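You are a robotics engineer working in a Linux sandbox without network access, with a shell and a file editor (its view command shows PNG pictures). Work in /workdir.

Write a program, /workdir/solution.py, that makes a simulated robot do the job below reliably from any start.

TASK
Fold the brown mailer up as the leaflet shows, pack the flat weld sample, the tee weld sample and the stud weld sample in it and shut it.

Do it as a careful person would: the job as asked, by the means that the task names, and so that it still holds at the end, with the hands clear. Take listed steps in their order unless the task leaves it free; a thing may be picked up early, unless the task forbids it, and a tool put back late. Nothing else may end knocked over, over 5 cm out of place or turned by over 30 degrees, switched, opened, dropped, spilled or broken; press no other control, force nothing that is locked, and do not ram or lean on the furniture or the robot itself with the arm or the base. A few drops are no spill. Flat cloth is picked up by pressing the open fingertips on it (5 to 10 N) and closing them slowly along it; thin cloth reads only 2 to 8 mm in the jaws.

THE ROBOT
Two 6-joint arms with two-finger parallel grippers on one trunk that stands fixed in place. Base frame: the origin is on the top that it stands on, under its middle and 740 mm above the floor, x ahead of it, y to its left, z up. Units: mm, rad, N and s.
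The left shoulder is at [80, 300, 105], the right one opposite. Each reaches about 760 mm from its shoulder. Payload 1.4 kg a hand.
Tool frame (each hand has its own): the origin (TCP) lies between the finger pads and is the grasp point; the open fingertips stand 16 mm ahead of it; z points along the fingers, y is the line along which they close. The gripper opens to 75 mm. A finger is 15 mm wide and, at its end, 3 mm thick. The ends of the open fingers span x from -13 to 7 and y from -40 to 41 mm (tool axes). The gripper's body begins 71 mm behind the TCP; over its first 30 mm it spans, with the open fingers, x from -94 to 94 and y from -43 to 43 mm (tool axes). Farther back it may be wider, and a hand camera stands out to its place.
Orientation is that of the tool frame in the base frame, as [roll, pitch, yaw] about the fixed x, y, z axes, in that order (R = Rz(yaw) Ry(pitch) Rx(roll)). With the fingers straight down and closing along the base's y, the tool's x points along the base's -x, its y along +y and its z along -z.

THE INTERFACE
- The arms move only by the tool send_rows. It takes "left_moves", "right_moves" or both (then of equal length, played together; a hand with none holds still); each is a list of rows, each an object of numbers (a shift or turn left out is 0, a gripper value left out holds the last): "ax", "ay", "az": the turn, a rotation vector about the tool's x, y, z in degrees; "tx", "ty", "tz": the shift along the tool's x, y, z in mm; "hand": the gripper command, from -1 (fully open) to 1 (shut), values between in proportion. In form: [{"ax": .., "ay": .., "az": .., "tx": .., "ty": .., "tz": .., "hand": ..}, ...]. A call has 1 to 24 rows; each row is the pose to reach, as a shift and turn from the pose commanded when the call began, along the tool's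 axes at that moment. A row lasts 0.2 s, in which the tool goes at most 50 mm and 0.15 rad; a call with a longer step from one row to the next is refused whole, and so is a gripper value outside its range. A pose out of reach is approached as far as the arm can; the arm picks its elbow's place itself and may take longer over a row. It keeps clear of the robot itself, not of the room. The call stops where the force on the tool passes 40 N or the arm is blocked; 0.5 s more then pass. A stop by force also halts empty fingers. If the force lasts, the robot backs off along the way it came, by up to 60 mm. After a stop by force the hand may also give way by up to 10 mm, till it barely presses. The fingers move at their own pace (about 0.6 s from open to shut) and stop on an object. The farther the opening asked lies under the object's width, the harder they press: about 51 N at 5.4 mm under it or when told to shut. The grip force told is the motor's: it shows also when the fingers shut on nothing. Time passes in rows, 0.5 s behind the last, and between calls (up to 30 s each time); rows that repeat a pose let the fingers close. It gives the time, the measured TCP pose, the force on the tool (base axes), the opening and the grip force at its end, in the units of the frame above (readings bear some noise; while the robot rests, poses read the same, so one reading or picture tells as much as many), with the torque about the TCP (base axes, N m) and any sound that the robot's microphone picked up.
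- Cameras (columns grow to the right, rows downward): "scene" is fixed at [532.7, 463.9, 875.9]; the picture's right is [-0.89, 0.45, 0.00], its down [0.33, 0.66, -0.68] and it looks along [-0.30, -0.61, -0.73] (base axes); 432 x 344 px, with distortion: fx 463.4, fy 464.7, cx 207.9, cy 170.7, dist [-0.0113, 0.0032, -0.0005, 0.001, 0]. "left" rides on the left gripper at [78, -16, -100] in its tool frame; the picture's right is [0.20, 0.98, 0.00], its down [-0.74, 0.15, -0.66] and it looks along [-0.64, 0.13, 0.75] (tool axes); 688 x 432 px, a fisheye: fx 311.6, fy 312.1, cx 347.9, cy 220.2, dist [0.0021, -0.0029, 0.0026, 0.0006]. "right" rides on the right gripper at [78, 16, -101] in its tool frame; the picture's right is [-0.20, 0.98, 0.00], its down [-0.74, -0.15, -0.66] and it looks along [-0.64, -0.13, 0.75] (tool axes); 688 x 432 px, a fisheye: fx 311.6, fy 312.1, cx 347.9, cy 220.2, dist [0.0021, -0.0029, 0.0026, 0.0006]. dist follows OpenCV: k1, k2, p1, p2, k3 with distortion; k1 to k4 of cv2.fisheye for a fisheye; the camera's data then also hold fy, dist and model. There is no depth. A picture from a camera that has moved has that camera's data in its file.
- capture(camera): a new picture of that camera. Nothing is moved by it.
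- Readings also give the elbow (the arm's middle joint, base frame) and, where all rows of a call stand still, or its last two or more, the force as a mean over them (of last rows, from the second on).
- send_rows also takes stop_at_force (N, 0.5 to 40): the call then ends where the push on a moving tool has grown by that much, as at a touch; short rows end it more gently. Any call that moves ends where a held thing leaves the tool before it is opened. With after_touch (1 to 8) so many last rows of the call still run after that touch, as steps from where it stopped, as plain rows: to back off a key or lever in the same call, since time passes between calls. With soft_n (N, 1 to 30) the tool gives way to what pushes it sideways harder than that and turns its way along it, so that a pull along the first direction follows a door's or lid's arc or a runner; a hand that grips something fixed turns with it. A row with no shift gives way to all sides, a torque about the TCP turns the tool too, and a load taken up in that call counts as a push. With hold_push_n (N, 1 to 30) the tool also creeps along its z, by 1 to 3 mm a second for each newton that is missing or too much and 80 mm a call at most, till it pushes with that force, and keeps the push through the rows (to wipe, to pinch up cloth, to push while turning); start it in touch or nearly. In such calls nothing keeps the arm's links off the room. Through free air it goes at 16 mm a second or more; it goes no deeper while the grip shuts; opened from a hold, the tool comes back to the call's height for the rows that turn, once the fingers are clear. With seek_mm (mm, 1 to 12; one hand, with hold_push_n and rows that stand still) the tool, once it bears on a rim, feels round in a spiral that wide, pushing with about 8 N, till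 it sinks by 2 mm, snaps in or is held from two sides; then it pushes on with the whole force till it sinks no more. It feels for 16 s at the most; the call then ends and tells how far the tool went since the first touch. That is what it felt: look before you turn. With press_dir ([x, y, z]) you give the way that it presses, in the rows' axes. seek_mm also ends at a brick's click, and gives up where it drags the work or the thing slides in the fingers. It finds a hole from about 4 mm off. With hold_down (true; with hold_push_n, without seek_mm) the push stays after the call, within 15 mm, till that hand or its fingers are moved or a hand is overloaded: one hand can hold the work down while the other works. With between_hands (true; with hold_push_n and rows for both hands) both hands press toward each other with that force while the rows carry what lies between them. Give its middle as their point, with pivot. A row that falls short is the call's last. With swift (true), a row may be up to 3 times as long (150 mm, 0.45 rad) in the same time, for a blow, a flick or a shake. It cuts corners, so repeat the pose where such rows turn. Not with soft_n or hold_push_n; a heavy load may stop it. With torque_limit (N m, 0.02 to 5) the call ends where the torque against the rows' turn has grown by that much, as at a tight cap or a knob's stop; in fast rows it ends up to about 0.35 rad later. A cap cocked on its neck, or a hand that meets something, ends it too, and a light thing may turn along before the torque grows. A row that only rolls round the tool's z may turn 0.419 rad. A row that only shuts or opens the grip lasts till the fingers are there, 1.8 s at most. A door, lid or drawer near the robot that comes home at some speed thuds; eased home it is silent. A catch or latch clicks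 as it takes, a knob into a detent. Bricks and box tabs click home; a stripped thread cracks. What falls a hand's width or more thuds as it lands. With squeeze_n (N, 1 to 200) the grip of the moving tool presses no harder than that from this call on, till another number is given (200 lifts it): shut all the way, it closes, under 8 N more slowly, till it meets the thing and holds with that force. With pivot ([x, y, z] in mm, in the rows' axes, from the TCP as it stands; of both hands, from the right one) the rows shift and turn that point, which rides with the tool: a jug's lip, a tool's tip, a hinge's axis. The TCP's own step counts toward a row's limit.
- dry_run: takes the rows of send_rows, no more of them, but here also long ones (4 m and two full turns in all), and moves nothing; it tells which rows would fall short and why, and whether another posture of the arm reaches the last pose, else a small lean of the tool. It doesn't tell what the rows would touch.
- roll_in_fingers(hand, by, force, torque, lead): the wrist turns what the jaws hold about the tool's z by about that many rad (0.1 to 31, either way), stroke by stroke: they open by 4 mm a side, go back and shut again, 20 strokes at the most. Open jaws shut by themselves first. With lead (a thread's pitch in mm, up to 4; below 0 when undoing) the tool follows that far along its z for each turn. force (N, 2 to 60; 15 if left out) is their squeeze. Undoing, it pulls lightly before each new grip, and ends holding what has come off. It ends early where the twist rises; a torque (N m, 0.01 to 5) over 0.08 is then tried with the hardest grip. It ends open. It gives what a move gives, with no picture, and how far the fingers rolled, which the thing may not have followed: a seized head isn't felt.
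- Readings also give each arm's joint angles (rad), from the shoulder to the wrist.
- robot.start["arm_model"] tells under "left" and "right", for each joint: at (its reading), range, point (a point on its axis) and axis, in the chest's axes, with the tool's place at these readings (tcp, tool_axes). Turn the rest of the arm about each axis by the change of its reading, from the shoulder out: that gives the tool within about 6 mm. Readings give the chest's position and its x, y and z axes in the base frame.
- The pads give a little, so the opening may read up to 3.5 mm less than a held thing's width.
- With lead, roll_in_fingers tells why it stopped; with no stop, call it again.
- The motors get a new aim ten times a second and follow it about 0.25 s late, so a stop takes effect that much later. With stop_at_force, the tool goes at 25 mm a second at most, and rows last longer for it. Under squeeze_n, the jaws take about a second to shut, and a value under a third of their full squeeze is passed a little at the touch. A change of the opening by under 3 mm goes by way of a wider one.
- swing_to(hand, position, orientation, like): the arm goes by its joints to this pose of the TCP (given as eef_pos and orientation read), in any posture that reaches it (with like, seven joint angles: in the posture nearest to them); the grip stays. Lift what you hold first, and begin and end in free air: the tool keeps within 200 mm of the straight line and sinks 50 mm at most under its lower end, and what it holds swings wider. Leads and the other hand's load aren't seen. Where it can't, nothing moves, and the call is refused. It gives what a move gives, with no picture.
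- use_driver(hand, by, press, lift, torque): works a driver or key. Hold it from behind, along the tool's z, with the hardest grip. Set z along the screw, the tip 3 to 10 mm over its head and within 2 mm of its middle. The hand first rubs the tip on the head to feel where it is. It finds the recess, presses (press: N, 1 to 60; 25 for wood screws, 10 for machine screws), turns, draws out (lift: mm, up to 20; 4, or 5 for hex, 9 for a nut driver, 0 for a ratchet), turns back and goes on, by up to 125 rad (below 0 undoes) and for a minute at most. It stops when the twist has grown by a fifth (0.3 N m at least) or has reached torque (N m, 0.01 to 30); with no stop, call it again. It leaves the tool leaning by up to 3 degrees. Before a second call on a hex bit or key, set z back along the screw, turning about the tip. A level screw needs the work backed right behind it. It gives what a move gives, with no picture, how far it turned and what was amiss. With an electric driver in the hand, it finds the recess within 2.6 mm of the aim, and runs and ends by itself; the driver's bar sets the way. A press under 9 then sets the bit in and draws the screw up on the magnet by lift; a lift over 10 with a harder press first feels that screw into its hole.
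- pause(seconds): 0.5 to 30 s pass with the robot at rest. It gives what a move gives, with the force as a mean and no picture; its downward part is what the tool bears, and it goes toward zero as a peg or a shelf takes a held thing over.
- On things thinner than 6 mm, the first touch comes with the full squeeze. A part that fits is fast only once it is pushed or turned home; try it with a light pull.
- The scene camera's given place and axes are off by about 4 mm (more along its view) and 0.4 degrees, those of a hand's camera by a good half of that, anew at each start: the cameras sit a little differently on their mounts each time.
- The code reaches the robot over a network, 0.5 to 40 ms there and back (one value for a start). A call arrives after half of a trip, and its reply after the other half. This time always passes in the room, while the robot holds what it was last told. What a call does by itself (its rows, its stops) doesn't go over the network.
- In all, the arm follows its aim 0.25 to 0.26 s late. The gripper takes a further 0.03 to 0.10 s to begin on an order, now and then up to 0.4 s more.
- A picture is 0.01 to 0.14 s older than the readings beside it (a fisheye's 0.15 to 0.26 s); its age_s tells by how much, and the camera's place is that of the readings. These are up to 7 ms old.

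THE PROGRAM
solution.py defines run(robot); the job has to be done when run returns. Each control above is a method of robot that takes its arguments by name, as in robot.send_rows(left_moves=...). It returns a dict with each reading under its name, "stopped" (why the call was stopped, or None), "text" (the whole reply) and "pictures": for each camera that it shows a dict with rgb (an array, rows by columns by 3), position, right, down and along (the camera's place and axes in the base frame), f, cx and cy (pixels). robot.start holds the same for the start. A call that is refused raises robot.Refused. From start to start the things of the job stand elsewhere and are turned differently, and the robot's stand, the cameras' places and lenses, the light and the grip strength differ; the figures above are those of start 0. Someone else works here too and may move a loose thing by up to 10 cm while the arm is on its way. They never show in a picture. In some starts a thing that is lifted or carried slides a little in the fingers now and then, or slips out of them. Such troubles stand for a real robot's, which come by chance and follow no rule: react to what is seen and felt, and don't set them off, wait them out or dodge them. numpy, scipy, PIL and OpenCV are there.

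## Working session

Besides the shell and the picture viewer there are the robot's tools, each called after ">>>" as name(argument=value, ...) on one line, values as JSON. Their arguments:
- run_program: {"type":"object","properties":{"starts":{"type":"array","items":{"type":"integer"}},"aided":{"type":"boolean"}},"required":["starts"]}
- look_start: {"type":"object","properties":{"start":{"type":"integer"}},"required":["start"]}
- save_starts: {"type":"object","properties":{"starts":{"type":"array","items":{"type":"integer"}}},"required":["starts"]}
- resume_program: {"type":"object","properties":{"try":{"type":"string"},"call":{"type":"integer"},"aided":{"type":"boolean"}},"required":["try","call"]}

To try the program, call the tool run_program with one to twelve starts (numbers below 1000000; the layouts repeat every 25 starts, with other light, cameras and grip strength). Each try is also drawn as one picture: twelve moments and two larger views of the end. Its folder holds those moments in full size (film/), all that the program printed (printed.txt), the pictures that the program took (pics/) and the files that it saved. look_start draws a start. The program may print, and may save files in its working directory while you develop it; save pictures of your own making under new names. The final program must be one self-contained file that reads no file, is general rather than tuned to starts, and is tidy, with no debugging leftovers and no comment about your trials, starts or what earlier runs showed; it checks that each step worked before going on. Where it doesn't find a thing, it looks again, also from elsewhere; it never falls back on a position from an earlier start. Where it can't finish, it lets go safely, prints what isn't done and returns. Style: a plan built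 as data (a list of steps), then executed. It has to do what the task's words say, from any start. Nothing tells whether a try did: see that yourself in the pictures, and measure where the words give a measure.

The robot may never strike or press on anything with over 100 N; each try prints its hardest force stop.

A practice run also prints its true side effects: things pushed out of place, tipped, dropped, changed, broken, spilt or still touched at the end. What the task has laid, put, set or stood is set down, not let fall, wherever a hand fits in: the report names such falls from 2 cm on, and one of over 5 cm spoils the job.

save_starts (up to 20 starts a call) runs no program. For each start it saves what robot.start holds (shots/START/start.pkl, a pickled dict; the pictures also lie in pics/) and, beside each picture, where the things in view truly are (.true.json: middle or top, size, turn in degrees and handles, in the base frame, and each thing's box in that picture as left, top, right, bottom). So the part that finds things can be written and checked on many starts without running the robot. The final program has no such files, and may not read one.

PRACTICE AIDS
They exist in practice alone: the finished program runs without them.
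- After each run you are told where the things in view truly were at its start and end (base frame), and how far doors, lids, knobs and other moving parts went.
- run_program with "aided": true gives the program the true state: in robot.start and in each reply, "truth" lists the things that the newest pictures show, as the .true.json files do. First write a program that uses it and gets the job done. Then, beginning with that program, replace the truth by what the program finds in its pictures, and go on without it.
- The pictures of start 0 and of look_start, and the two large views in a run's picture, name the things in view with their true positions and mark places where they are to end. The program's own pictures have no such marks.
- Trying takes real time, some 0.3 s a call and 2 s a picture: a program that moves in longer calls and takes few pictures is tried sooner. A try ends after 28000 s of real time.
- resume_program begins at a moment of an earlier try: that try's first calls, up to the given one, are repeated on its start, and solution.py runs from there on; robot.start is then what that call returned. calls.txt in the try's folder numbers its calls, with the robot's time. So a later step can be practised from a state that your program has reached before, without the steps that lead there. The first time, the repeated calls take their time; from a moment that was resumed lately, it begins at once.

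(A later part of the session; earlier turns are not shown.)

```bash
cd /workdir; cat src/e_view.py src/f_eyes.py
```

```text
# ---------------------------------------------------------------- pictures

class View:
    """A picture, its lens and the spheres that may block it. Points are given in the camera's axes: right, down, along."""

    def __init__(self, picture, blockers=POLE):
        self.blockers = blockers
        self.rgb = picture["rgb"].astype(np.float32)
        self.focus = np.array([picture["f"], picture["fy"]])
        self.middle = np.array([picture["cx"], picture["cy"]])
        self.bend, self.fisheye = picture["dist"], picture["model"] == "fisheye"
        axes = np.array([picture["right"], picture["down"], picture["along"]]).T
        u, _, v = np.linalg.svd(axes)
        self.given = rigid(u @ v, picture["position"])
        self.grey = self.rgb.mean(2)
        self.level = np.log(self.grey + 6)
        self.slopes = {}
        warmth = cv2.GaussianBlur(3 * self.rgb[..., 0] - 2 * self.rgb[..., 2], (0, 0), 1)
        dark = (warmth < 0.68 * np.percentile(self.grey, 70)).astype(np.uint8)
        dark = cv2.morphologyEx(dark, cv2.MORPH_OPEN, np.ones((9, 9) if self.fisheye else (4, 4), np.uint8))
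        self.usable = 1 - cv2.dilate(dark, np.ones((9, 9), np.uint8)).astype(np.float32)

    def pixels(self, points):
        x, y, z = np.moveaxis(points, -1, 0)
        k = self.bend
        if self.fisheye:
            off = np.hypot(x, y) + 1e-9
            angle = np.arctan2(off, z)
            square = np.minimum(angle ** 2, 2)
            scale = angle * (1 + square * (k[0] + square * (k[1] + square * (k[2] + square * k[3])))) / off
            u, v = x * scale, y * scale
        else:
            x, y = x / np.maximum(z, 1), y / np.maximum(z, 1)
            square = np.minimum(x * x + y * y, 2)
            scale = 1 + square * (k[0] + square * (k[1] + square * k[4]))
            u = x * scale + 2 * k[2] * x * y + k[3] * (square + 2 * x * x)
            v = y * scale + k[2] * (square + 2 * y * y) + 2 * k[3] * x * y
        return np.stack([u, v], -1) * self.focus + self.middle

    @staticmethod
    def sample(image, pixels):
        """An image's values at pixels, zero outside it."""
        flat = pixels.reshape(-1, 2).astype(np.float32)
        grid = np.resize(flat, (len(flat) // 512 + 1, 512, 2))
        values = cv2.remap(image, grid, None, cv2.INTER_LINEAR).reshape(-1, *image.shape[2:])
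        return values[:len(flat)].reshape(*pixels.shape[:-1], *image.shape[2:])

    def slope(self, pixels, normals, blur):
        """The step in log brightness at pixels, across lines with these normals."""
        if blur not in self.slopes:
            smooth = cv2.GaussianBlur(self.level, (0, 0), blur)
            self.slopes[blur] = np.dstack(np.gradient(smooth)[::-1]) * 2.5 * np.hypot(blur, 1)
        return (self.sample(self.slopes[blur], pixels) * normals).sum(-1)

    def fingertip(self, near):
        """The pixel of the fingertip's end near a pixel, or None where it doesn't stand out."""
        left, top = np.round(near - 20).astype(int)
        patch = cv2.resize(cv2.GaussianBlur(self.grey, (0, 0), 0.7)[top:top + 41, left:left + 41], None, fx=4, fy=4)
        finger, behind = np.percentile(patch[110:], 8), np.median(patch[:80])
        _, labels, sizes, _ = cv2.connectedComponentsWithStats((patch < (finger + behind) / 2).astype(np.uint8))
        if behind < 1.5 * finger or len(sizes) < 2:
            return None
        rows, columns = np.nonzero(labels == 1 + sizes[1:, cv2.CC_STAT_AREA].argmax())
        end = rows < rows.min() + 12
        if rows.min() < 8 or np.ptp(columns[end]) > 56:
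            return None
        return (np.array([columns[end].mean(), rows.min()]) - 1.5) / 4 + (left, top)


def make_marks():
    """Points along the flat blank's edges: (panel, panel across the edge or -1, x, y, outward x, outward y)."""
    names, marks = list(PANELS), []
    shapes = [np.float32(PANELS[name][3]) for name in names]
    for index, shape in enumerate(shapes):
        corners = shape if cv2.contourArea(shape, True) > 0 else shape[::-1]
        for a, b in zip(corners, np.roll(corners, -1, 0)):
            n, along = int(np.linalg.norm(b - a) / 5), unit(b - a)
            out = np.array([along[1], -along[0]])
            for point in (a + (b - a) * (i + 0.5) / n for i in range(n)):
                across = next((k for k, outline in enumerate(shapes) if k != index
                               and cv2.pointPolygonTest(outline, tuple(point + 3.5 * out), False) >= 0), -1)
                if across < 0 or PANELS[names[across]][0] != names[index]:
                    marks.append((index, across, *point, *out))
    return np.array(marks)


def outline(mailer):
    """Where the marks now are."""
    flat = np.c_[MARKS[:, 2:4], np.full(len(MARKS), CARD / 2), np.ones(len(MARKS))]
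    return np.einsum("nij,nj->ni", mailer.panels[OWNER, :3], flat)


def covered(frames, eye, points):
    """Which points the mailer's panels, in these frames, hide from an eye."""
    hidden = np.zeros(len(points), bool)
    for name, flat in zip(PANELS, np.linalg.inv(frames)):
        start, ends = apply(flat, eye), apply(flat, points)
        part = (CARD / 2 - start[2]) / (ends[:, 2] - start[2] + 1e-9)
        met = (start + part[:, None] * (ends - start))[:, :2]
        inside = (met @ HULLS[name][:, :2].T + HULLS[name][:, 2]).max(1) < 1.5
        hidden |= inside & (part > 0) & (part < 1) & (np.abs(ends[:, 2] - CARD / 2) > 2.5)
    return hidden


def shadowed(spheres, eye, points):
    """Which points these spheres hide from an eye."""
    middles = spheres[:, :3] - eye
    clear = np.linalg.norm(middles, axis=1) > spheres[:, 3] + 22
    lengths = np.linalg.norm(points - eye, axis=1)[:, None]
    reach = (points - eye) / lengths @ middles[clear].T
    miss = (middles[clear] ** 2).sum(1) - reach ** 2
    return ((reach > 0) & (reach < lengths) & (miss < (spheres[clear, 3] + 1.5) ** 2)).any(1)


def nudge(values):
    """A small shift (mm) and turn (degrees) as a frame."""
    return rigid(rotation(np.radians(values[3:])), values[:3])


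def twist(point, axis):
    """Turn and shift at the origin for one degree about an axis."""
    return np.radians(np.r_[axis, np.cross(point, axis)])


def nudges(frame):
    """The twists that go with a nudge's six values in a frame."""
    axes = frame[:3, :3].T
    return np.vstack([np.c_[0 * axes, axes], [twist(frame[:3, 3], axis) for axis in axes]])


MARKS = make_marks()
OWNER, ACROSS = MARKS[:, 0].astype(int), MARKS[:, 1].astype(int)
IS_CREASE = np.array([k >= 0 and PANELS[list(PANELS)[i]][0] == list(PANELS)[k] for i, k in zip(OWNER, ACROSS)])
HANGS_ON = np.array([[hinge in lineage(name) for hinge in HINGES] for name in PANELS])

# What the pictures tell, and how well it is known beforehand (mm, degrees).
UNKNOWNS = {"place": [30, 30, 8], "angles": [0.2] * len(HINGES), "scene": [4] * 3 + [0.4] * 3,
            "shake": [0.3] * 3 + [0.07] * 3}
for side in HANDS:
    UNKNOWNS |= {side: [2] * 3 + [0.25] * 3, side + " joints": [1, 1, 1, 2.7, 2.7, 2.7],
                 side + " play": [0.05, 0.05, 0.05, 0.2, 0.2, 0.2], side + " footing": [50] * 3 + [0.3, 0.4, 0.01]}
FOOTING_PITCH = -0.9
ENDS = np.cumsum([len(spread) for spread in UNKNOWNS.values()])
PART = {name: np.arange(end - len(spread), end) for (name, spread), end in zip(UNKNOWNS.items(), ENDS)}


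class Eyes:
    """A Kalman filter over the mailer's place and folds and the arms' and cameras' errors, fed by edges."""

    def __init__(self, rig):
        self.rig = rig
        self.state = np.zeros(ENDS[-1])
        self.doubt = np.diag(np.concatenate(list(UNKNOWNS.values())) ** 2)
        self.posture = {hand: arm.joints for hand, arm in rig.arms.items()}
        self.random = np.random.default_rng(0)
        self.support = {}
        for hand, arm in rig.arms.items():
            self.state[PART[hand + " footing"][4]] = FOOTING_PITCH
            tcp, twists = self.tool(hand)
            self.measure(arm.tcp[:3, 3] - tcp[:3, 3], (np.cross(twists[:, :3], tcp[:3, 3]) + twists[:, 3:]).T, 1.5)
        self.tell_arms()

    @property
    def mailer(self):
        return Mailer(self.state[PART["place"]], dict(zip(HINGES, self.state[PART["angles"]])))

    def forget(self, indices, values, spreads):
        self.state[indices] = values
        self.doubt[indices, :] = self.doubt[:, indices] = 0
        self.doubt[indices, indices] = np.square(spreads)

    def measure(self, misses, moves, noise):
        """Takes in measurements, given how far the state misses them and how each unknown moves them."""
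        gain = self.doubt @ moves.T @ np.linalg.inv(moves @ self.doubt @ moves.T + noise ** 2 * np.eye(len(misses)))
        self.state += gain @ misses
        self.doubt -= gain @ moves @ self.doubt

    def expect(self, name, angle, spread=8):
        """A crease has been worked and should now stand at about this angle."""
        self.forget([PART["angles"][HINGES.index(name)]], angle, spread)

    def loosen(self, names, spread):
        """These creases may have given a little."""
        for index in (PART["angles"][HINGES.index(name)] for name in names):
            self.doubt[index, index] += spread ** 2

    def spread(self, name):
        index = PART["angles"][HINGES.index(name)]
        return np.sqrt(self.doubt[index, index])

    def disturb(self, mm=3, degrees=1.2):
        """The mailer has been touched, so it may have slid."""
        self.doubt[PART["place"], PART["place"]] += np.square([mm, mm, degrees])

    def carried(self, motion, mm=4, degrees=2):
        """The mailer has gone along with a hand."""
        frame, place = motion @ self.mailer.frame, self.mailer.place
        yaw = np.degrees(np.arctan2(frame[1, 0], frame[0, 0]))
        self.state[PART["place"]] = *frame[:2, 3], place[2] + wrap(yaw - place[2])
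        self.disturb(mm, degrees)

    def tool(self, hand):
        """The tool's true frame, and how each unknown moves it."""
        arm, twists = self.rig.arms[hand], np.zeros((len(self.state), 6))
        errors = np.radians(self.state[PART[hand + " joints"]] + self.state[PART[hand + " play"]])
        tcp, points, axes = arm.chain(arm.joints + errors + arm.sag(arm.joints))
        footing = nudge(self.state[PART[hand + " footing"]])
        twists[PART[hand + " joints"]] = twists[PART[hand + " play"]] = list(map(twist, apply(footing, points), axes))
        twists[PART[hand + " footing"]] = nudges(footing)
        return footing @ tcp, twists

    def camera(self, view, name):
        """The camera's true frame, and how each unknown moves it."""
        frame, twists = view.given, np.zeros((len(self.state), 6))
        if name in HANDS:
            tcp, twists = self.tool(name)
            frame = tcp @ inverse(self.rig.arms[name].tcp) @ frame
        frame = frame @ nudge(self.state[PART[name]] + self.state[PART["shake"]])
        twists[PART[name]] = twists[PART["shake"]] = nudges(frame)
        return frame, twists

    def edges(self, view, name, panels=np.ones(len(PANELS), bool)):
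        """The mailer's edges that should show: points, their pixels and how the unknowns move these."""
        mailer, (camera, twists) = self.mailer, self.camera(view, name)
        frames, eye = mailer.panels, camera[:3, 3]
        own, next_to = frames[OWNER], frames[ACROSS]
        flat = np.c_[MARKS[:, 2:4], np.full(len(MARKS), CARD / 2), np.ones(len(MARKS))]
        points, beside = (np.einsum("nij,nj->ni", f, flat)[:, :3] for f in (own, next_to))
        out, face = np.einsum("nij,nj->ni", own[:, :3, :2], MARKS[:, 4:]), own[:, :3, 2]
        along, sight = np.cross(face, out), eye - points
        front, next_front = (np.sign((sight * f[:, :3, 2]).sum(1))[:, None] for f in (own, next_to))
        bend = np.degrees(np.arccos((face * next_to[:, :3, 2]).sum(1).clip(-1, 1)))
        narrow = np.array([panel[:3] in ("top", "inn") for panel in PANELS])[OWNER]
        scored = IS_CREASE & (bend < 10) & (front[:, 0] > 0) & ~narrow
        folded = IS_CREASE & (bend > 30)
        cut = ~IS_CREASE & ((ACROSS < 0) | (np.linalg.norm(points - beside, axis=1) > 6))
        thick = cut & ((sight * out).sum(1) > 0)
        lift = np.where(folded[:, None], (front * face + next_front * next_to[:, :3, 2]) * 0.75, front * face)
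        points = points + CARD / 2 * lift * ~thick[:, None]

        def pixels(p):
            return view.pixels(apply(inverse(camera), p))

        at = pixels(points)
        flow = np.stack([pixels(points + step) - at for step in np.eye(3)], -1)
        tangent = np.einsum("nij,nj->ni", flow, along)
        scale = view.focus[0] / np.linalg.norm(sight, axis=1)
        normals = tangent[:, ::-1] * (1, -1) / np.linalg.norm(tangent, axis=1)[:, None]
        pull = np.einsum("ni,nij->nj", normals, flow)
        widths = thick * CARD * np.abs((pull * face).sum(1)) + scored * 6 * np.abs((pull * out).sum(1))
        shown = ((scored & (widths > 3) | folded | cut) & (view.sample(view.usable, at) > 0.9) & (points[:, 2] > -1)
                 & (np.linalg.norm(tangent, axis=1) > 0.35 * scale) & panels[OWNER])
        shown[shown] = ~covered(frames, eye, points[shown]) & ~shadowed(view.blockers, eye, points[shown])
        wrench = np.c_[np.cross(points, pull), pull]
        moves = -wrench @ twists.T
        moves[:, PART["place"]] = np.c_[pull[:, :2], wrench @ twist(mailer.frame[:3, 3], UP)]
        creases = [mailer.crease(hinge) for hinge in HINGES]
        moves[:, PART["angles"]] = wrench @ np.array([twist(c[:3, 3], -c[:3, 1]) for c in creases]).T * HANGS_ON[OWNER]
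        noise = np.hypot(0.7, scale * np.select([cut, scored], [0.4, 0.7], 1.2))
        return SimpleNamespace(**{key: value[shown] for key, value in dict(
            points=points, out=out, at=at, normals=normals, widths=widths, scored=scored, cut=cut, moves=moves,
            noise=noise, owner=OWNER).items()})

    @staticmethod
    def matches(view, edges, windows):
        """For each edge point the four strongest edges across it: their offsets in pixels and strengths."""
        offsets = np.arange(-windows.max() - 1, windows.max() + 1.1, 0.5)
        normals = edges.normals[:, None]
        line = edges.at[:, None] + normals * offsets[:, None]
        half = normals * np.maximum(edges.widths, 2)[:, None, None] / 2

        tangents = normals[..., ::-1] * (1, -1)

        def slope(pixels, blur):
            return sum(view.slope(pixels + k * tangents, normals, blur) for k in (-2, 0, 2)) / 3

        def band(fall, rise):
            return np.sqrt(np.maximum(-fall, 0) * np.maximum(rise, 0))

        step = np.abs(slope(line, 0.9)) / 0.1
        score = band(slope(line - half, 2.5), slope(line + half, 2.5))
        flutes = np.sort([band(*(view.slope(line + side * 0.8 * half + k * tangents, normals, 0.9) for side in (-1, 1)))
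                          for k in (-4, -2, 0, 2, 4)], axis=0)[-2] / np.where(edges.widths < 3, 0.07, 0.14)[:, None]
        thick = np.maximum(flutes, np.minimum(step, np.where(edges.widths < 3, 1.2, 0.5)[:, None]))
        strength = np.where(edges.scored[:, None], np.minimum(score / 0.022, 1 + score),
                            np.where(edges.widths[:, None] > 1, thick, step)) * view.sample(view.usable, line)
        peaks = (strength >= maximum_filter1d(strength, 7)) & (strength > 0.45) & (np.abs(offsets) < windows[:, None])
        best = np.argsort(-strength * peaks, axis=1)[:, :4]
        return offsets[best], np.take_along_axis(np.minimum(strength, 1.3) / 1.3 * peaks, best, 1)

    def roughly(self, view, name, prior, share):
        """Draws many guesses at the unknowns and closes in on those that put most edges on edges."""
        edges = self.edges(view, name)
        values, vectors = np.linalg.eigh(self.doubt)
        root = vectors * np.sqrt(values.clip(1e-9))
        _, sizes, ways = np.linalg.svd(edges.moves @ root, full_matrices=False)
        ways = ways[:max(1, (sizes > 5).sum())].T
        effect = np.float32(edges.moves @ root @ ways)
        lead = ways.T @ np.linalg.solve(root, self.state - prior)
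        offsets, strengths = map(np.float32, self.matches(
            view, edges, (3 * share * np.linalg.norm(effect, axis=1) + 4).clip(0, 70)))
        guesses = self.random.normal(0, 1.2 * share, (2500, ways.shape[1]))
        for _ in range(7):
            moved = np.float32(guesses) @ effect.T
            blur = np.maximum(0.3 * moved.std(0), 1.5)
            fit = np.max([s / (1 + ((moved - o) / blur) ** 2) for o, s in zip(offsets.T, strengths.T)], 0)
            order = np.argsort(((guesses + lead) ** 2).sum(1) - fit.sum(1))[:40]
            best = guesses[order]
            guesses = best[self.random.integers(0, 40, 900) * self.random.integers(1, 41, 900) // 40]
            guesses = guesses + self.random.normal(0, 0.6 / np.sqrt(40), (900, 40)) @ (best - best.mean(0))
        self.state += root @ ways @ best[:10].mean(0)

    def swing(self, view, name, hinge, prior):
        """Tries a crease at all its likely angles and keeps the one that puts most edges on edges."""
        index, spread = PART["angles"][HINGES.index(hinge)], self.spread(hinge)
        loose = [k for k, h in enumerate(HINGES) if self.spread(h) > 4 and h not in lineage(hinge)]
        counted = HANGS_ON[:, HINGES.index(hinge)] & ~HANGS_ON[:, loose].any(1)
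        best = []
        for angle in prior[index] + np.arange(-3.5 * spread, 3.5 * spread, 2.5):
            self.state[index] = angle
            edges = self.edges(view, name, counted)
            support = -((angle - prior[index]) / spread) ** 2 / 2
            if len(edges.at):
                offsets, strengths = self.matches(view, edges, 3 * edges.noise + 1)
                support += np.sum((strengths / (1 + (offsets / (2 * edges.noise[:, None])) ** 2)).max(1) - 0.3)
            best.append((support, angle))
        self.state[index] = max(best)[1]

    def finely(self, view, name, prior, window):
        """One robust least-squares step. Gives the edges, which of them were found, and the new doubt."""
        edges = self.edges(view, name)
        offsets, strengths = self.matches(view, edges, window * edges.noise + 1)
        nearest = (strengths / (1 + (offsets / window) ** 2)).argmax(1)[:, None]
        offsets, strengths = (np.take_along_axis(a, nearest, 1)[:, 0] for a in (offsets, strengths))
        known, step = np.linalg.inv(self.doubt), np.zeros(len(prior))
        for slack in (window / 2, window / 3, 1):
            misses = (offsets - edges.moves @ step) / edges.noise
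            weights = strengths / (1 + (misses / slack) ** 2) ** 2
            share = np.bincount(edges.owner, np.abs(misses) + 9 * (strengths == 0) < 2 * slack)[edges.owner]
            weights *= (share > 0.45 * np.bincount(edges.owner)[edges.owner] + 2) / (2 * edges.noise) ** 2
            doubt = np.linalg.inv(known + edges.moves.T * weights @ edges.moves)
            step = doubt @ (edges.moves.T @ (weights * offsets) + known @ (prior - self.state))
        self.state += step
        return edges, (strengths > 0) & (np.abs(misses) < 1.5), (doubt + doubt.T) / 2

    def fit(self, view, name, prior, share=1.0):
        """Fits the mailer to a picture. Gives False, and is back at the prior, where it doesn't match."""
        loose = [hinge for hinge in HINGES if self.spread(hinge) > 4]
        stages = [(self.roughly, prior, share), (self.roughly, prior, 0.35 * share)]
        stages += [(self.swing, hinge, prior) for hinge in loose]
        for stage, *values in stages + [(self.finely, prior, window) for window in (5, 3, 2.5)]:
            if len(self.edges(view, name).at) < 30:
                self.state = prior
                return False
            result = stage(view, name, *values)
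        edges, found, doubt = result
        self.support = {panel: (found[edges.owner == k].sum(), (edges.owner == k).sum())
                        for k, panel in enumerate(PANELS)}
        if found[edges.cut].mean() < 0.7 if edges.cut.sum() > 15 else found.mean() < 0.8:
            self.state = prior
            return False
        self.doubt = doubt
        return True

    def search(self, view, name, mm, degrees):
        """Looks for the mailer far from where it was, in a plan view of the picture."""
        camera, mailer, cell = self.camera(view, name)[0], self.mailer, 3
        points = outline(mailer)
        along = np.einsum("nij,nj->ni", mailer.panels[OWNER, :3, :2], MARKS[:, :3:-1] * (-1, 1))
        use = ((ACROSS < 0) | IS_CREASE & (points[:, 2] > 20)) & (np.abs(along[:, 2]) < 0.3)
        use &= ~covered(mailer.panels, camera[:3, 3], points)
        arms, along, layers = (points - mailer.frame[:3, 3])[use], along[use], np.round(points[use, 2] / 12)
        n, margin = mm // cell, 310 // cell
        steps = np.arange(-n - margin, n + margin + 1) * cell
        ground = np.stack(np.meshgrid(steps + mailer.place[0], steps + mailer.place[1], indexing="ij"), -1)
        maps = {}
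        for layer in np.unique(layers):
            plane = np.dstack([ground, np.full(ground.shape[:2], 12 * layer + 2)])
            at = view.pixels(apply(inverse(camera), plane))
            level = cv2.GaussianBlur(view.sample(view.level, at), (0, 0), 0.9)
            usable = cv2.erode(view.sample(view.usable, at), np.ones((5, 5), np.uint8))
            dx, dy = np.gradient(level)
            for k in range(12):
                across, lengthwise = (np.abs(dx * cosd(15 * k + a) + dy * sind(15 * k + a)) for a in (90, 0))
                edge = np.float32(np.minimum((across - lengthwise) / 0.04, 1).clip(0) * usable)
                edge = cv2.dilate(edge, np.ones((3, 3), np.uint8))
                maps[layer, k] = edge - cv2.blur(edge, (15, 15))
        best = []
        for yaw in np.arange(-degrees, degrees + 1, 3):
            cells = np.round(apply(turn(UP, yaw), arms)[:, :2] / cell).astype(int) + margin
            bins = np.round((np.degrees(np.arctan2(along[:, 1], along[:, 0])) + yaw) / 15).astype(int) % 12
            score = sum(maps[layer, k][i:i + 2 * n + 1, j:j + 2 * n + 1]
                        for (i, j), layer, k in list(zip(cells, layers, bins))[::2])
            i, j = np.unravel_index(score.argmax(), score.shape)
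            best.append((score.max(), (i - n) * cell, (j - n) * cell, yaw))
        return mailer.place + max(best)[1:]

    def locate(self, view, name, mm, degrees):
        """Fits the mailer to a picture after a wide search. A small shift is put down to the camera."""
        state, doubt = self.state.copy(), self.doubt.copy()
        place = self.search(view, name, mm, degrees)
        self.state[PART["place"]] = place
        moves = self.edges(view, name).moves
        seen = moves @ (self.state - state)
        step = np.linalg.solve(np.linalg.inv(doubt) + moves.T @ moves / 900, moves.T @ seen / 900)
        if step @ np.linalg.solve(doubt, step) + np.sum((seen - moves @ step) ** 2) / 900 < (50 if self.unaimed(name) else 16):
            self.state, prior = state + step, state
        else:
            self.forget(PART["place"], place, [30, 30, 8])
            prior = self.state.copy()
        if self.fit(view, name, prior, 0.5 if self.unaimed(name) else 0.25):
            return True
        self.state, self.doubt = state, doubt
        return False

    def unaimed(self, name):
        return name in HANDS and np.trace(self.doubt[np.ix_(*[PART[name + " joints"]] * 2)]) > 18

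    def see_fingers(self, view, hand):
        """Learns from the open fingertips' pixels how the camera sits on its hand."""
        arm = self.rig.arms[hand]
        for sign in (-1, 1):
            tip = apply(inverse(view.given) @ arm.tcp, (6.5, sign * (arm.width / 2 + 1.5), 15.5))
            mount = self.state[PART[hand]]
            at = [view.pixels(apply(inverse(nudge(mount + step)), tip)) for step in np.vstack([np.zeros(6), np.eye(6)])]
            seen = view.fingertip(at[0])
            if seen is not None:
                moves = np.zeros((2, len(self.state)))
                moves[:, PART[hand]] = (at[1:] - at[0]).T
                self.measure(seen - at[0], moves, 0.7)

    def age(self, name):
        """Lets the passing errors fade as the arm moves, and the folded creases creep."""
        self.forget(PART["shake"], 0, UNKNOWNS["shake"])
        bent = PART["angles"][np.abs(self.state[PART["angles"]]) > 3]
        self.doubt[bent, bent] += 1
        if name in HANDS:
            joints, play = self.rig.arms[name].joints, PART[name + " play"]
            kept = np.exp(-np.linalg.norm(joints - self.posture[name]) / 0.8)
            self.posture[name] = joints
            self.state[play] *= kept
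            self.doubt[play, :] *= kept
            self.doubt[:, play] *= kept
            self.doubt[play, play] += (1 - kept ** 2) * np.square(UNKNOWNS[name + " play"])

    def tell_arms(self):
        self.rig.mailer = self.mailer
        for hand, arm in self.rig.arms.items():
            before = arm.tip()
            arm.offsets = np.radians(self.state[PART[hand + " joints"]] + self.state[PART[hand + " play"]])
            arm.footing = nudge(self.state[PART[hand + " footing"]])
            arm.goal = arm.tip() @ inverse(before) @ arm.goal

    def take(self, name):
        self.rig.wait(0.5)
        self.age(name)
        return View(self.rig.robot.capture(camera=name)["pictures"][name], self.rig.spheres())

    def look(self, name):
        """Takes a picture and fits the mailer to it. Gives whether that worked."""
        view = self.take(name)
        seen = not self.unaimed(name) and self.fit(view, name, self.state.copy()) or self.locate(view, name, 120, 30)
        self.tell_arms()
        return seen
```

```bash
cd /workdir; cat src/h_pack.py src/i_shut.py; cat dev/devtail.py dev/mk2 dev/fake2 dev/s dev/ed.py; cat dev/geo2.py; cat dev/ol.py; cat dev/mont; cat /tmp/e1.py
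```

```text
    def carry(self, hand, name, goal):
        """Sets a sample down at a place."""
        rig, (across, weight) = self.rig, SAMPLES[name]
        hold = pose((0, 0, 5), -UP, np.array([1.0, 0, 0]))
        hold = hold @ rig.choose({0: [self.eyes.samples[name] @ hold, goal @ hold]}, [hand])[2]
        rig.make_way(hand, [self.eyes.samples[name] @ hold, goal @ hold])
        rig.travel(hand, shift(z=70) @ self.eyes.samples[name] @ hold, across + 30, over=100)
        self.eyes.look(hand)
        grasp = self.eyes.samples[name] @ hold
        rig.move(hand, [shift(z=28) @ grasp], rest=1)
        rig.move(hand, [grasp], mm=12, rest=1)
        rig.settle(hand, 2)
        width = rig.grip(hand, 0)
        rig.move(hand, [shift(z=20) @ grasp], push=weight * UP, mm=10)
        rig.travel(hand, shift(z=20) @ goal @ hold, over=80, push=weight * UP)
        self.eyes.look(hand)
        rig.move(hand, [goal @ hold], mm=6, rest=2)
        rig.grip(hand, across + 20)
        rig.rise(hand, 70)
        self.eyes.look(hand)

    def fold_wing(self, hand, side):
        """Curls a wing far round between the jaws and holds it till its crease has set."""
        rig, name = self.rig, "wing" + side

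        def ways():
            crease = self.mailer.crease(name) @ shift(y=-6 * int(side + "1"))
            return [curl(crease, angle, 33, -38 * int(side + "1"), -1) for angle in np.linspace(-12, 146, 14)]

        first, width = ways()[0]
        rig.make_way(hand, [tip for tip, _ in ways()[::6]])
        rig.travel(hand, first @ shift(z=-45), width, over=130)
        self.see(hand)
        rig.settle(hand)
        arc = ways()
        rig.move(hand, *zip(*arc), mm=12, rest=1)
        rig.wait(14)
        rig.move(hand, *zip(*arc[-2:6:-1]), mm=12)
        rig.move(hand, [arc[7][0] @ shift(z=-60)])
        self.eyes.expect(name, 86)
        self.eyes.loosen(["lid"], 3)
        self.eyes.disturb(4, 2)
        self.see(hand)

    def shut(self, hand, side):
        """Curls the tuck flap over, brings the lid down with it between the jaws and presses the lid home."""
        rig, sign = self.rig, int(side + "1")

        def ways():
            crease = self.mailer.crease("tuck") @ shift(y=-20 * sign)
            return [curl(crease, angle, 33, 30 * sign, 1) for angle in np.linspace(-12, 112, 11)]

        first, width = ways()[0]
        rig.make_way(hand, [tip for tip, _ in ways()[::5]])
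        rig.travel(hand, first @ shift(z=-40), width, over=200)
        self.see(hand)
        rig.settle(hand)
        rig.move(hand, *zip(*ways()), mm=12, rest=1)
        down = [lower_lid(self.mailer, sign, lid, reach) for lid, reach in np.linspace((6, 33), (67, 20), 9)]
        for part in (down[:3], down[3:6], down[6:]):
            rig.move(hand, *zip(*part), mm=10, rest=1)
        tip, width = down[-1]
        lid = self.mailer.but({"back": 90, "lid": 67}).flap("lid")
        finger = apply(inverse(lid), tip[:3, 3] + width / 2 * self.mailer.frame[:3, 1])
        home = [rigid(tip[:3, :3], apply(lid @ fold(angle - 67), finger) - 35 * self.mailer.frame[:3, 1])
                for angle in (69, 76, 83, 90)]
        rig.move(hand, home, 70, mm=6, rest=1)
        rig.move(hand, home[-1:], push=-12 * UP, rest=1)
        rig.wait(15)
        rig.rise(hand, 130)
        for name in ("lid", "tuck", "wing+", "wing-"):
            self.eyes.expect(name, 90, 4)
        self.eyes.loosen(["back"], 4)
        self.eyes.disturb(4, 2)
        self.see(hand)

# ================= DEV =================
import pickle, os
np.set_printoptions(suppress=True, precision=1, linewidth=200)
LOG=open('log.txt','w')
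def print(*a): LOG.write(' '.join(str(x) for x in a)+'\n'); LOG.flush()
NAMES={'front wall':'front','back wall':'back','lid':'lid','tuck flap':'tuck'}
for _s,_n in(('+','right'),('-','left')): NAMES.update({f'{_n} lid wing':'wing'+_s,f'{_n} back ear':'back ear'+_s,f'{_n} front ear':'front ear'+_s,f'{_n} outer wall':'outer'+_s,f'{_n} wall top':'top'+_s,f'{_n} inner wall':'inner'+_s})
CAL={3:dict(right=[0.37,-0.35,1.4,-0.36,0.23,0.03],left=[-1.03,1.58,-1.44,4.2,3.87,0.97])}
class Dev: truth=Mailer(); things={}; seen=set(); shots=[]; marks=[]; calls=0; clock=0; shown={}; V=1; tilt=0; z=2
def note_truth(r):
    if 'truth' not in r: return
    Dev.seen=set()
    place,angles=Dev.truth.place,Dev.truth.angles
    for t in r['truth']:
        n=t['name'].replace('brown mailer ',''); Dev.things[n]=t
        if n in NAMES: angles[NAMES[n]]=t['now']; Dev.seen.add(NAMES[n])
        if n=='brown mailer': place=np.array([*t['centre'][:2],t['yaw']],float); Dev.tilt=t['tilt']; Dev.z=t['centre'][2]; Dev.seen.add('floor')
    Dev.truth=Mailer(place,angles)
def changes():
    out=[]; p=Dev.truth.place; o=Dev.shown.get('p')
    if o is None or np.hypot(*(p-o)[:2])>1.5 or abs(p[2]-o[2])>1.5: Dev.shown['p']=p.copy(); out.append('M%d,%d,%d'%tuple(p))
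    if Dev.tilt>1 or Dev.z>3: out.append(f't{Dev.tilt}z{Dev.z:.0f}')
    for n,a in Dev.truth.angles.items():
        if abs(a-Dev.shown.get(n,0))>1.9: Dev.shown[n]=a; out.append(f"{n.replace('front ear','fe').replace('back ear','be')}={a:.0f}")
    return ' '.join(out)
def I(v): return ','.join('%d'%round(x) for x in v)
_take=Rig.take
def take(s,r):
    Dev.reply=r; Dev.calls+=1; Dev.clock=r['clock']; note_truth(r); n=len(s.sounds); _take(s,r)
    odd=[(k,v) for k,v in r.items() if not k.startswith(('left_','right_','chest','clock','text','stopped','truth','pictures','stops so')) and 'allow a turn' not in k]
    if odd: print('  ',odd)
    return r
Rig.take=take
_send=Rig.send
def send(s,hand,frames,width=None,**o):
    a=s.arms[hand]; g=a.goal; stop=_send(s,hand,frames,width,**o); M=inverse(Dev.truth.frame); c=changes()
    gap=clearance(s.arms['left'].spheres(),s.arms['right'].spheres())
    if Dev.V>1 or c or stop or gap<10: print(Dev.calls,hand[0],I(apply(M,g[:3,3])),'e',I(M[:3,:3]@(a.tip()[:3,3]-g[:3,3])),'F',I(M[:3,:3]@a.force),'w%.1f'%a.width,c,'GAP%d'%gap if gap<10 else '',('STOP '+stop[:90]) if stop else '')
    return stop
Rig.send=send
_wait=Rig.wait
def wait(s,t): _wait(s,t); c=changes(); c and print(Dev.calls,'wait',c)
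Rig.wait=wait
def mark(job,label):
    rig=job.rig; label and print('==',Dev.calls,label,'t=%.0f'%Dev.clock)
    Dev.marks.append(dict(calls=Dev.calls,clock=Dev.clock,label=label,arms={h:dict(a.__dict__) for h,a in rig.arms.items()},push=dict(rig.push),eyes={k:v for k,v in job.eyes.__dict__.items() if k!='rig'},job={k:v for k,v in job.__dict__.items() if k not in('rig','eyes')},truth=(Dev.truth.place.copy(),dict(Dev.truth.angles)),things=dict(Dev.things)))
    Dev.marks[-1]=pickle.loads(pickle.dumps(Dev.marks[-1])); pickle.dump(Dev.marks,open('marks.pkl','wb'))
def begin(robot,run=None):
    import glob
    if run: robot.start.setdefault('arm_model',pickle.load(open('/workdir/shots/%d/start.pkl'%(int(run.split('start')[1])%25),'rb'))['arm_model'])
    note_truth(robot.start); job=Dev.job=Job(robot)
    if run:
        m=[m for m in pickle.load(open(f'/workdir/runs/{run}/marks.pkl','rb')) if m['clock']<robot.start['clock']+.3][-1]
        for h,a in job.rig.arms.items(): a.__dict__.update(m['arms'][h])
        job.rig.push=m['push']; job.eyes.__dict__.update(m['eyes']); job.__dict__.update(m['job']); Dev.calls=m['calls']; Dev.truth=Mailer(*m['truth']); Dev.things=m['things']; note_truth(robot.start); Dev.clock=m['clock']; changes()
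    return job
def do(job,steps):
    try:
        for s in steps: getattr(job,s[0])(*s[1:]); mark(job,s[:3])
    except Trouble as e: print('TROUBLE',e); mark(job,'trouble')
def _samples(s):
    out={}
    for n in('flat','tee','stud'):
        t=Dev.things.get(n+' weld sample')
        if t: out[n]=shift(z=max(0,t['foot_top_z'][0]))@planar(*t['centre'][:2],t['yaw']+(90 if n=='tee' else 0))
    return out
if not hasattr(Eyes,'find_sample'): Eyes.samples=property(_samples)
def etake(s,cam):
    rig=s.rig; rig.wait(0.5); s.age(cam); r=rig.robot.capture(camera=cam); Dev.calls+=1; note_truth(r); v=View(r['pictures'][cam],rig.spheres())
    Dev.shots.append(dict(call=Dev.calls,cam=cam,pic={k:v for k,v in r['pictures'][cam].items() if k!='rgb'},q={h:a.joints.copy() for h,a in rig.arms.items()},w={h:a.width for h,a in rig.arms.items()},truth=(Dev.truth.place.copy(),dict(Dev.truth.angles)),seen=set(Dev.seen),things=dict(Dev.things),prior=(s.state.copy(),s.doubt.copy())))
    pickle.dump(Dev.shots,open('shots.pkl','wb')); return v
Eyes.take=etake
_look=Eyes.look
def look(s,cam,*a,**k):
    ok=_look(s,cam,*a,**k); m=s.mailer; T=Dev.truth; Dev.shots[-1]['post']=(s.state.copy(),ok)
    bad=' '.join('%s:%.0f/%.0f'%(n,m.angles[n],T.angles[n]) for n in HINGES if n in Dev.seen and abs(m.angles[n]-T.angles[n])>2.5)
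    d=m.place-T.place; d[2]=wrap(d[2])
    print(Dev.calls,'look',cam[0],'' if ok else 'FAILED','%d/%d'%tuple(np.sum(list(s.support.values()) or [(0,0)],0)),'d',I(d),bad,changes()); mark(Dev.job,None); return ok
Eyes.look=look

def which(robot): 
    S=[pickle.load(open('/workdir/shots/%d/start.pkl'%n,'rb')) for n in range(25)]
    return min(range(25),key=lambda n:sum(np.abs(np.subtract(S[n][k],robot.start[k])).sum() for k in('left_eef_pos','right_eef_pos')))

def replay(job,step,n=1):
    """the first n calls of a step were already made in the resumed try"""
    rig=job.rig; real=rig.robot; left=[n]
    class Stub:
        def send_rows(s,**k):
            if not left[0]: raise StopIteration
            left[0]-=1; return real.start
    rig.robot=Stub()
    try: getattr(job,step[0])(*step[1:])
    except StopIteration: pass
    rig.robot=real
    for a in rig.arms.values(): a.goal=a.tip(a.solve(a.commanded,a.joints)[0]); print('# sync',np.round(apart(a.commanded,a.tcp),1))
#!/bin/bash
# mk2 [cheat] < experiment : solution.py = src + dev tail + experiment
cd /workdir; cat src/[a-y]_*.py dev/devtail.py $([ -n "$1" ] && echo dev/cheat.py) - > solution.py; python3 -m py_compile solution.py
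#!/usr/bin/env python3
# fake2 start [run call]: offline pass of solution.py with a perfect robot and blind eyes; prints margins per step
import sys,os,pickle,json,glob,numpy as np
os.makedirs('/tmp/fake',exist_ok=True); os.chdir('/tmp/fake')
G={'__name__':'x'}; exec(compile(open('/workdir/solution.py').read(),'solution.py','exec'),G); globals().update({k:v for k,v in G.items() if k not in('print','__name__')})
n=int(sys.argv[1]); st=pickle.load(open(f'/workdir/shots/{n%25}/start.pkl','rb')); T={}
for f in glob.glob(f'/workdir/shots/{n%25}/pics/*.true.json'):
    t=json.load(open(f)); T.update({x['name']:x for x in (t if isinstance(t,list) else t['things'])})
st['truth']=list(T.values())
class R:
    Refused=Exception
    def __init__(s):
        s.start=st; s.a={h:Arm(st,h) for h in HANDS}; s.clock=0; s.pics=0; s.reset()
        if len(sys.argv)>2:
            m=[m for m in pickle.load(open(glob.glob(f'/workdir/runs/{sys.argv[2]}*/marks.pkl')[0],'rb')) if m['calls']==int(sys.argv[3])][-1]
            for h in HANDS: s.a[h].__dict__.update(m['arms'][h])
            s.clock=m['clock']; s.start=dict(st,**s.reply()); s.start.pop('truth')
    def reset(s): s.w=dict(gap=999,pole=999,table=999,short=0)
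    def reply(s):
        r=dict(clock=s.clock,stopped=None,text='')
        for h,a in s.a.items():
            q=np.zeros(7); q[JOINTS]=a.joints; t=a.chain(a.joints)[0]
            r.update({h+'_eef_pos':t[:3,3],h+'_orientation':Rotation.from_matrix(t[:3,:3]).as_euler('xyz'),h+'_joint angles':q,h+'_width':a.width,h+'_contact_force':np.zeros(3),h+'_wrist_torque':np.zeros(3),h+'_finger_force':0})
        return r
    def send_rows(s,left_moves=None,right_moves=None,**o):
        M={h:m for h,m in(('left',left_moves),('right',right_moves)) if m}; c0={h:s.a[h].commanded for h in M}
        for i in range(len(list(M.values())[0])):
            for h in M:
                a=s.a[h]; m=M[h][i]; t=c0[h]@rigid(rotation(np.radians([m['ax'],m['ay'],m['az']])),[m['tx'],m['ty'],m['tz']]); d=apart(a.commanded,t); assert d[0]<=50 and d[1]<8.59,d
                a.commanded=t; q=a.solve(t,a.joints)[0]; a.joints=np.clip(q,a.range[:,0],a.range[:,1]); s.w['short']=max(s.w['short'],np.degrees(abs(q-a.joints).max()))
                if 'hand' in m: a.width=max(MINW[0],37.5*(1-m['hand']))+(9 if 14==o.get('squeeze_n') else 0)
                a.offsets=JOB[0].rig.arms[h].offsets; S=a.spheres(); s.w['pole']=min(s.w['pole'],clearance(S,POLE)); Z=S[:-2][S[:-2,3]>7]; s.w['table']=min(s.w['table'],(Z[:,2]-Z[:,3]).min())
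            s.w['gap']=min(s.w['gap'],clearance(s.a['left'].spheres(),s.a['right'].spheres())); s.clock+=.2
        s.clock+=.5; return s.reply()
    def pause(s,seconds): s.clock+=seconds; return s.reply()
    def capture(s,camera): s.pics+=1; return dict(pictures=st['pictures'])
MINW=[2.5]
def withw(name,w):
    f=getattr(Job,name,None)
    def g(*a):
        MINW[0]=w; r=f(*a); MINW[0]=2.5; return r
    if f: setattr(Job,name,g)
withw('clamp',9)
JOB=[]; _init=Job.__init__
def init(s,r): _init(s,r); JOB.append(s)
Job.__init__=init; r=R()
def look(s,cam,*a,**k): r.pics+=1; Dev.truth=s.mailer; return True
def locate(s,*a): s.state[:3]=Dev.truth.place; return True
Eyes.look=look; Eyes.locate=locate; Eyes.fit=lambda *a:True
_prise=Job.prise
Job.prise=lambda *a:_prise(*a)*0+(20 if a[4]<4 else 36)
if len(sys.argv)==2: Eyes.see_fingers=lambda *a:None
def mark(job,label): print(Dev.calls,label,'t=%.0f pics=%d'%(r.clock,r.pics),{k:round(v) for k,v in r.w.items()}); r.reset()
G['mark']=mark; G['print']=lambda *a:print(*a) if str(a[0]).startswith(('TROU','#')) else None
G['FAKE']=1; G['run'](r)
#!/bin/bash
# s [pattern-from] : summary of the newest runs, and the tail of each log
n=$(ls /workdir/runs | tail -1 | cut -c1-3)
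for d in /workdir/runs/${n}_*; do echo "--- $(basename $d)"; if [ -n "$1" ]; then tail -$1 $d/log.txt | sed 's/  */ /g' | cut -c1-150; else grep -E "^==|TROUB|STOP|FAILED|GAP" $d/log.txt | sed 's/  */ /g'| cut -c1-120; fi; tail -6 $d/printed.txt; done
def sub(f,a,b):
    f='/workdir/src/'+f; s=open(f).read(); assert s.count(a)==1,(f,a,s.count(a)); open(f,'w').write(s.replace(a,b))
def cut(f,a,b,new):
    f='/workdir/src/'+f; s=open(f).read(); i=s.index(a); j=s.index(b,i) if b else len(s); open(f,'w').write(s[:i]+new+s[j:])
exec(open('/workdir/dev/geo.py').read())
import itertools
base={'front':88,'front ear+':90,'front ear-':90,'back ear+':88,'back ear-':88,'inner+':40,'inner-':40}
def worker(side,pitch=27):
    sg=int(side+'1'); at=-10*sg; m=job.mailer; name='inner'+side
    flip=turn(UP,180*(side=='+'))@turn(ALONG,-pitch)
    crease=m.but({name:0}).crease(name)@shift(y=at)
    out=[(crease@pose((32,0,16),-UP,ALONG)@flip,52),(crease@pose((0,0,36),-UP,ALONG)@flip,3)]
    grip=clasp(np.eye(4),at,0,36)@flip
    out+=[(job.side_at(side,a,90-0.92*a)@grip,3) for a in (50,86)]
    floor=m.crease('outer'+side)
    def over(outer,inner,tilt,width):
        finger=apply(job.side_at(side,outer,inner),(34,-6*sg,-CARD/2)); frame=floor@fold(-tilt)
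        return pose(finger+frame[:3,0]*width/2,-frame[:3,2],-m.frame[:3,1])@turn(ALONG,-pitch),width
    out+=[over(48,40,45,52),over(89,90,45,54),over(90,140,20,33),over(90,180,0,10)]
    return out
# offline helpers
import glob,pickle,json,time,sys
exec(''.join(open(f).read() for f in sorted(glob.glob('/workdir/src/[a-y]_*.py'))))
np.set_printoptions(suppress=True,precision=1,linewidth=200)
class FakeRobot:
    def __init__(s,start): s.start=pickle.load(open(f'/workdir/shots/{start%25}/start.pkl','rb'))
def truth0(start):
    T={}
    for f in glob.glob(f'/workdir/shots/{start}/pics/*.true.json'):
        t=json.load(open(f)); t=t if isinstance(t,list) else t['things']
        T.update({x['name']:x for x in t})
    return T
def draw(eyes,view,name):
    im=np.ascontiguousarray(view.rgb[...,::-1].astype(np.uint8)); e=eyes.edges(view,name)
    if len(e.at):
        o,s=eyes.matches(view,e,1.5*e.noise+.6)
        for a,f,c in zip(e.at,s.max(1)>0,e.cut): cv2.circle(im,tuple(int(v) for v in np.round(a*8)),7,((0,255,0) if c else (255,200,0)) if f else (0,0,255),-1,cv2.LINE_AA,3)
    return im
def grid(ims,c,s=1):
    ims=[cv2.resize(i,None,fx=s,fy=s,interpolation=cv2.INTER_AREA) for i in ims]; H=max(i.shape[0] for i in ims); W=max(i.shape[1] for i in ims); out=np.zeros((H*-(-len(ims)//c),W*c,3),np.uint8)
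    for k,i in enumerate(ims): out[k//c*H:k//c*H+i.shape[0],k%c*W:k%c*W+i.shape[1]]=i
    cv2.imwrite('/tmp/m.png',out)
def loadrun(run):
    d=glob.glob(f'/workdir/runs/{run}*')[0]; S=pickle.load(open(d+'/shots.pkl','rb'))
    F=sorted([f for f in glob.glob(d+'/pics/*.png') if '/000_' not in f],key=lambda f:int(f.split('/')[-1].split('_')[0]))[-len(S):]
    for s,f in zip(S,F): s['pic']['rgb']=cv2.imread(f)[...,::-1].copy()
    return int(d.split('start')[-1]),S
def setarms(rig,s):
    for h,a in rig.arms.items(): a.joints=s['q'][h]; a.width=s['w'][h]; a.tcp=a.chain(a.joints)[0]
#!/usr/bin/env python3
# mont cols scale files... -> /tmp/m.png
import sys,cv2,numpy as np,os
c=int(sys.argv[1]); s=float(sys.argv[2]); ims=[]
for f in sys.argv[3:]:
    im=cv2.imread(f); im=cv2.resize(im,None,fx=s,fy=s,interpolation=cv2.INTER_AREA if s<1 else cv2.INTER_CUBIC)
    cv2.putText(im,os.path.basename(f)[:-4],(3,14),0,0.5,(0,255,255),1); ims.append(im)
H=max(i.shape[0] for i in ims); W=max(i.shape[1] for i in ims); r=-(-len(ims)//c)
out=np.zeros((H*r,W*c,3),np.uint8)
for k,i in enumerate(ims): out[k//c*H:k//c*H+i.shape[0],k%c*W:k%c*W+i.shape[1]]=i
cv2.imwrite('/tmp/m.png',out)
def run(robot):
    job=begin(robot,'038_start15'); Dev.V=2
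    job.eyes.expect('top-',1,1); job.eyes.expect('inner-',35,2)
    do(job,[('press_ridge','left','-'),('roll_in','left','-')])
    if 'click' in job.rig.sounds: do(job,[('unpin','right'),('shift_held','left',(268,-30,303)),('hoist','right','+'),('press_ridge','right','+'),('roll_in','right','+'),('unpin','left'),('shift_held','right',(268,0,270)),('unpin','right'),('see','right')])
```

```bash
cd /workdir; ls runs | tail -5; ls runs/049_start15 runs/049_start15/film; tail -30 runs/049_start15/log.txt | cut -c1-160; cat dev/geo.py
```

```text
045_start15
046_start15
047_start15
048_start15
049_start15
runs/049_start15:
calls.txt
film
film.png
log.txt
marks.pkl
pics
printed.txt
shots.pkl
solution.py

runs/049_start15/film:
00_712s.png
01_712s.png
02_752s.png
03_752s.png
04_792s.png
05_792s.png
06_840s.png
07_840s.png
08_884s.png
09_884s.png
10_903s.png
11_903s.png
499 r 86,2,13 e -4,3,0 F 1,-4,0 w15.8   
500 r 86,2,13 e -4,3,0 F 1,-2,1 w8.2   
501 r 86,2,13 e -4,5,1 F 1,-4,-1 w13.5   
502 r 86,-4,25 e -4,8,1 F -1,5,-1 w13.5   
503 r 86,-4,25 e -3,8,1 F 0,2,-1 w8.9   
504 r 86,-4,18 e -3,4,2 F 1,-5,20 w8.9   
505 r 86,-4,18 e -3,8,6 F 2,-11,16 w8.9   
506 r 86,1,13 e -3,2,-1 F -1,-5,0 w15.8   
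507 r 87,1,13 e -3,3,0 F 0,0,1 w8.2 M273,-26,-57  
== 507 ('roll_in', 'right', '+') t=882
508 l -83,-15,18 e -2,13,10 F -1,1,-4 w8.9 M277,-23,-57 t1z4  
509 l -84,-16,18 e 2,18,13 F 5,-2,1 w30.0 t1z4  
510 l -84,-43,64 e 5,13,10 F -5,3,-2 w30.0 t1z4  
511 l -84,-43,90 e 5,11,8 F 2,0,-2 w30.0 t1z4  
== 511 ('unpin', 'left') t=886
512 wait t1z4
513 look r  113/155 d -4,-4,-1 back ear+:78/90 top+:82/76 inner+:98/104 t1z4
   [('left hand out of reach, approached as far as the arm can', 'row 1 (row 1: joint 4 at its end (1 is at the shoulder); short by 5.0 mm and 0.0 rad)')]
514 l -84,-42,130 e 3,10,-15 F 0,1,-2 w30.0 t1z4  STOP row 1 (row 1: joint 4 at its end (1 is at the shoulder); short by 5.0 mm and 0.0 rad)
515 l -258,238,140 e -4,-1,6 F 0,-1,1 w30.0 t1z4  
516 r 97,4,13 e -10,0,0 F 5,-2,-1 w8.2 M262,11,-88 t2z6  
517 r 96,6,11 e -7,-2,-2 F 0,-1,13 w8.2 t2z4  
== 517 ('shift_held', 'right', (268, 0, 270)) t=898
518 r 96,5,11 e -8,1,1 F 0,-2,1 w8.2 t2z4  
519 r 94,5,11 e -8,1,0 F 2,-1,1 w30.4 M263,8,-89  
520 r 94,-22,58 e -13,3,-2 F 0,0,-2 w30.4   
521 r 94,-22,90 e -5,0,0 F 0,1,-3 w30.4   
== 521 ('unpin', 'right') t=902
523 look r  319/374 d -3,-3,1 back ear+:78/89 front ear+:94/90 top+:81/75 inner+:97/104 
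== 523 ('see', 'right') t=903
exec(open('/workdir/dev/ol.py').read())
job=Job(FakeRobot(3)); rig=job.rig; e=job.eyes
SH=lambda n:n.replace('front ear','fe').replace('back ear','be')
def setm(place,ang):
    e.state[:3]=place
    for k in HINGES: e.expect(k,ang.get(k,0))
    return job.mailer
def post(h,t,w): a=rig.arms[h]; return a.spheres(a.within(a.readings_for(t)[0]),w)
def chk(h,t,w,m,skip=(),oth=None,short=False):
    a=rig.arms[h]; q,room=a.readings_for(t); j=np.minimum(q-a.range[:,0],a.range[:,1]-q); S=a.spheres(a.within(q),w)
    D={k:v for k,v in m.distances(S).items() if k not in skip} or {"none":99}; k=min(D,key=D.get)
    o=clearance(S,oth) if oth is not None else 99
    if short: return min(100*room+4,rig.margin(h,a.within(q),w,POLE,HINGES),D[k],o-10)
    return 'J%d%+d own%d %s:%d'%(j.argmin()+1,np.degrees(room),rig.margin(h,a.within(q),w,POLE,HINGES),SH(k),D[k])+(' gap%d'%o if oth is not None else '')
def load(run,call=None):
    global job,rig,e
    st=int(run.split('start')[1]); job=Job(FakeRobot(st)); rig=job.rig; e=job.eyes
    M=pickle.load(open(f'/workdir/runs/{run}/marks.pkl','rb')); m=[x for x in M if call is None or x['calls']<=call][-1]
    for h,a in rig.arms.items(): a.__dict__.update(m['arms'][h])
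    rig.push=m['push']; e.__dict__.update(m['eyes']); job.__dict__.update(m['job']); e.tell_arms(); return job.mailer
```

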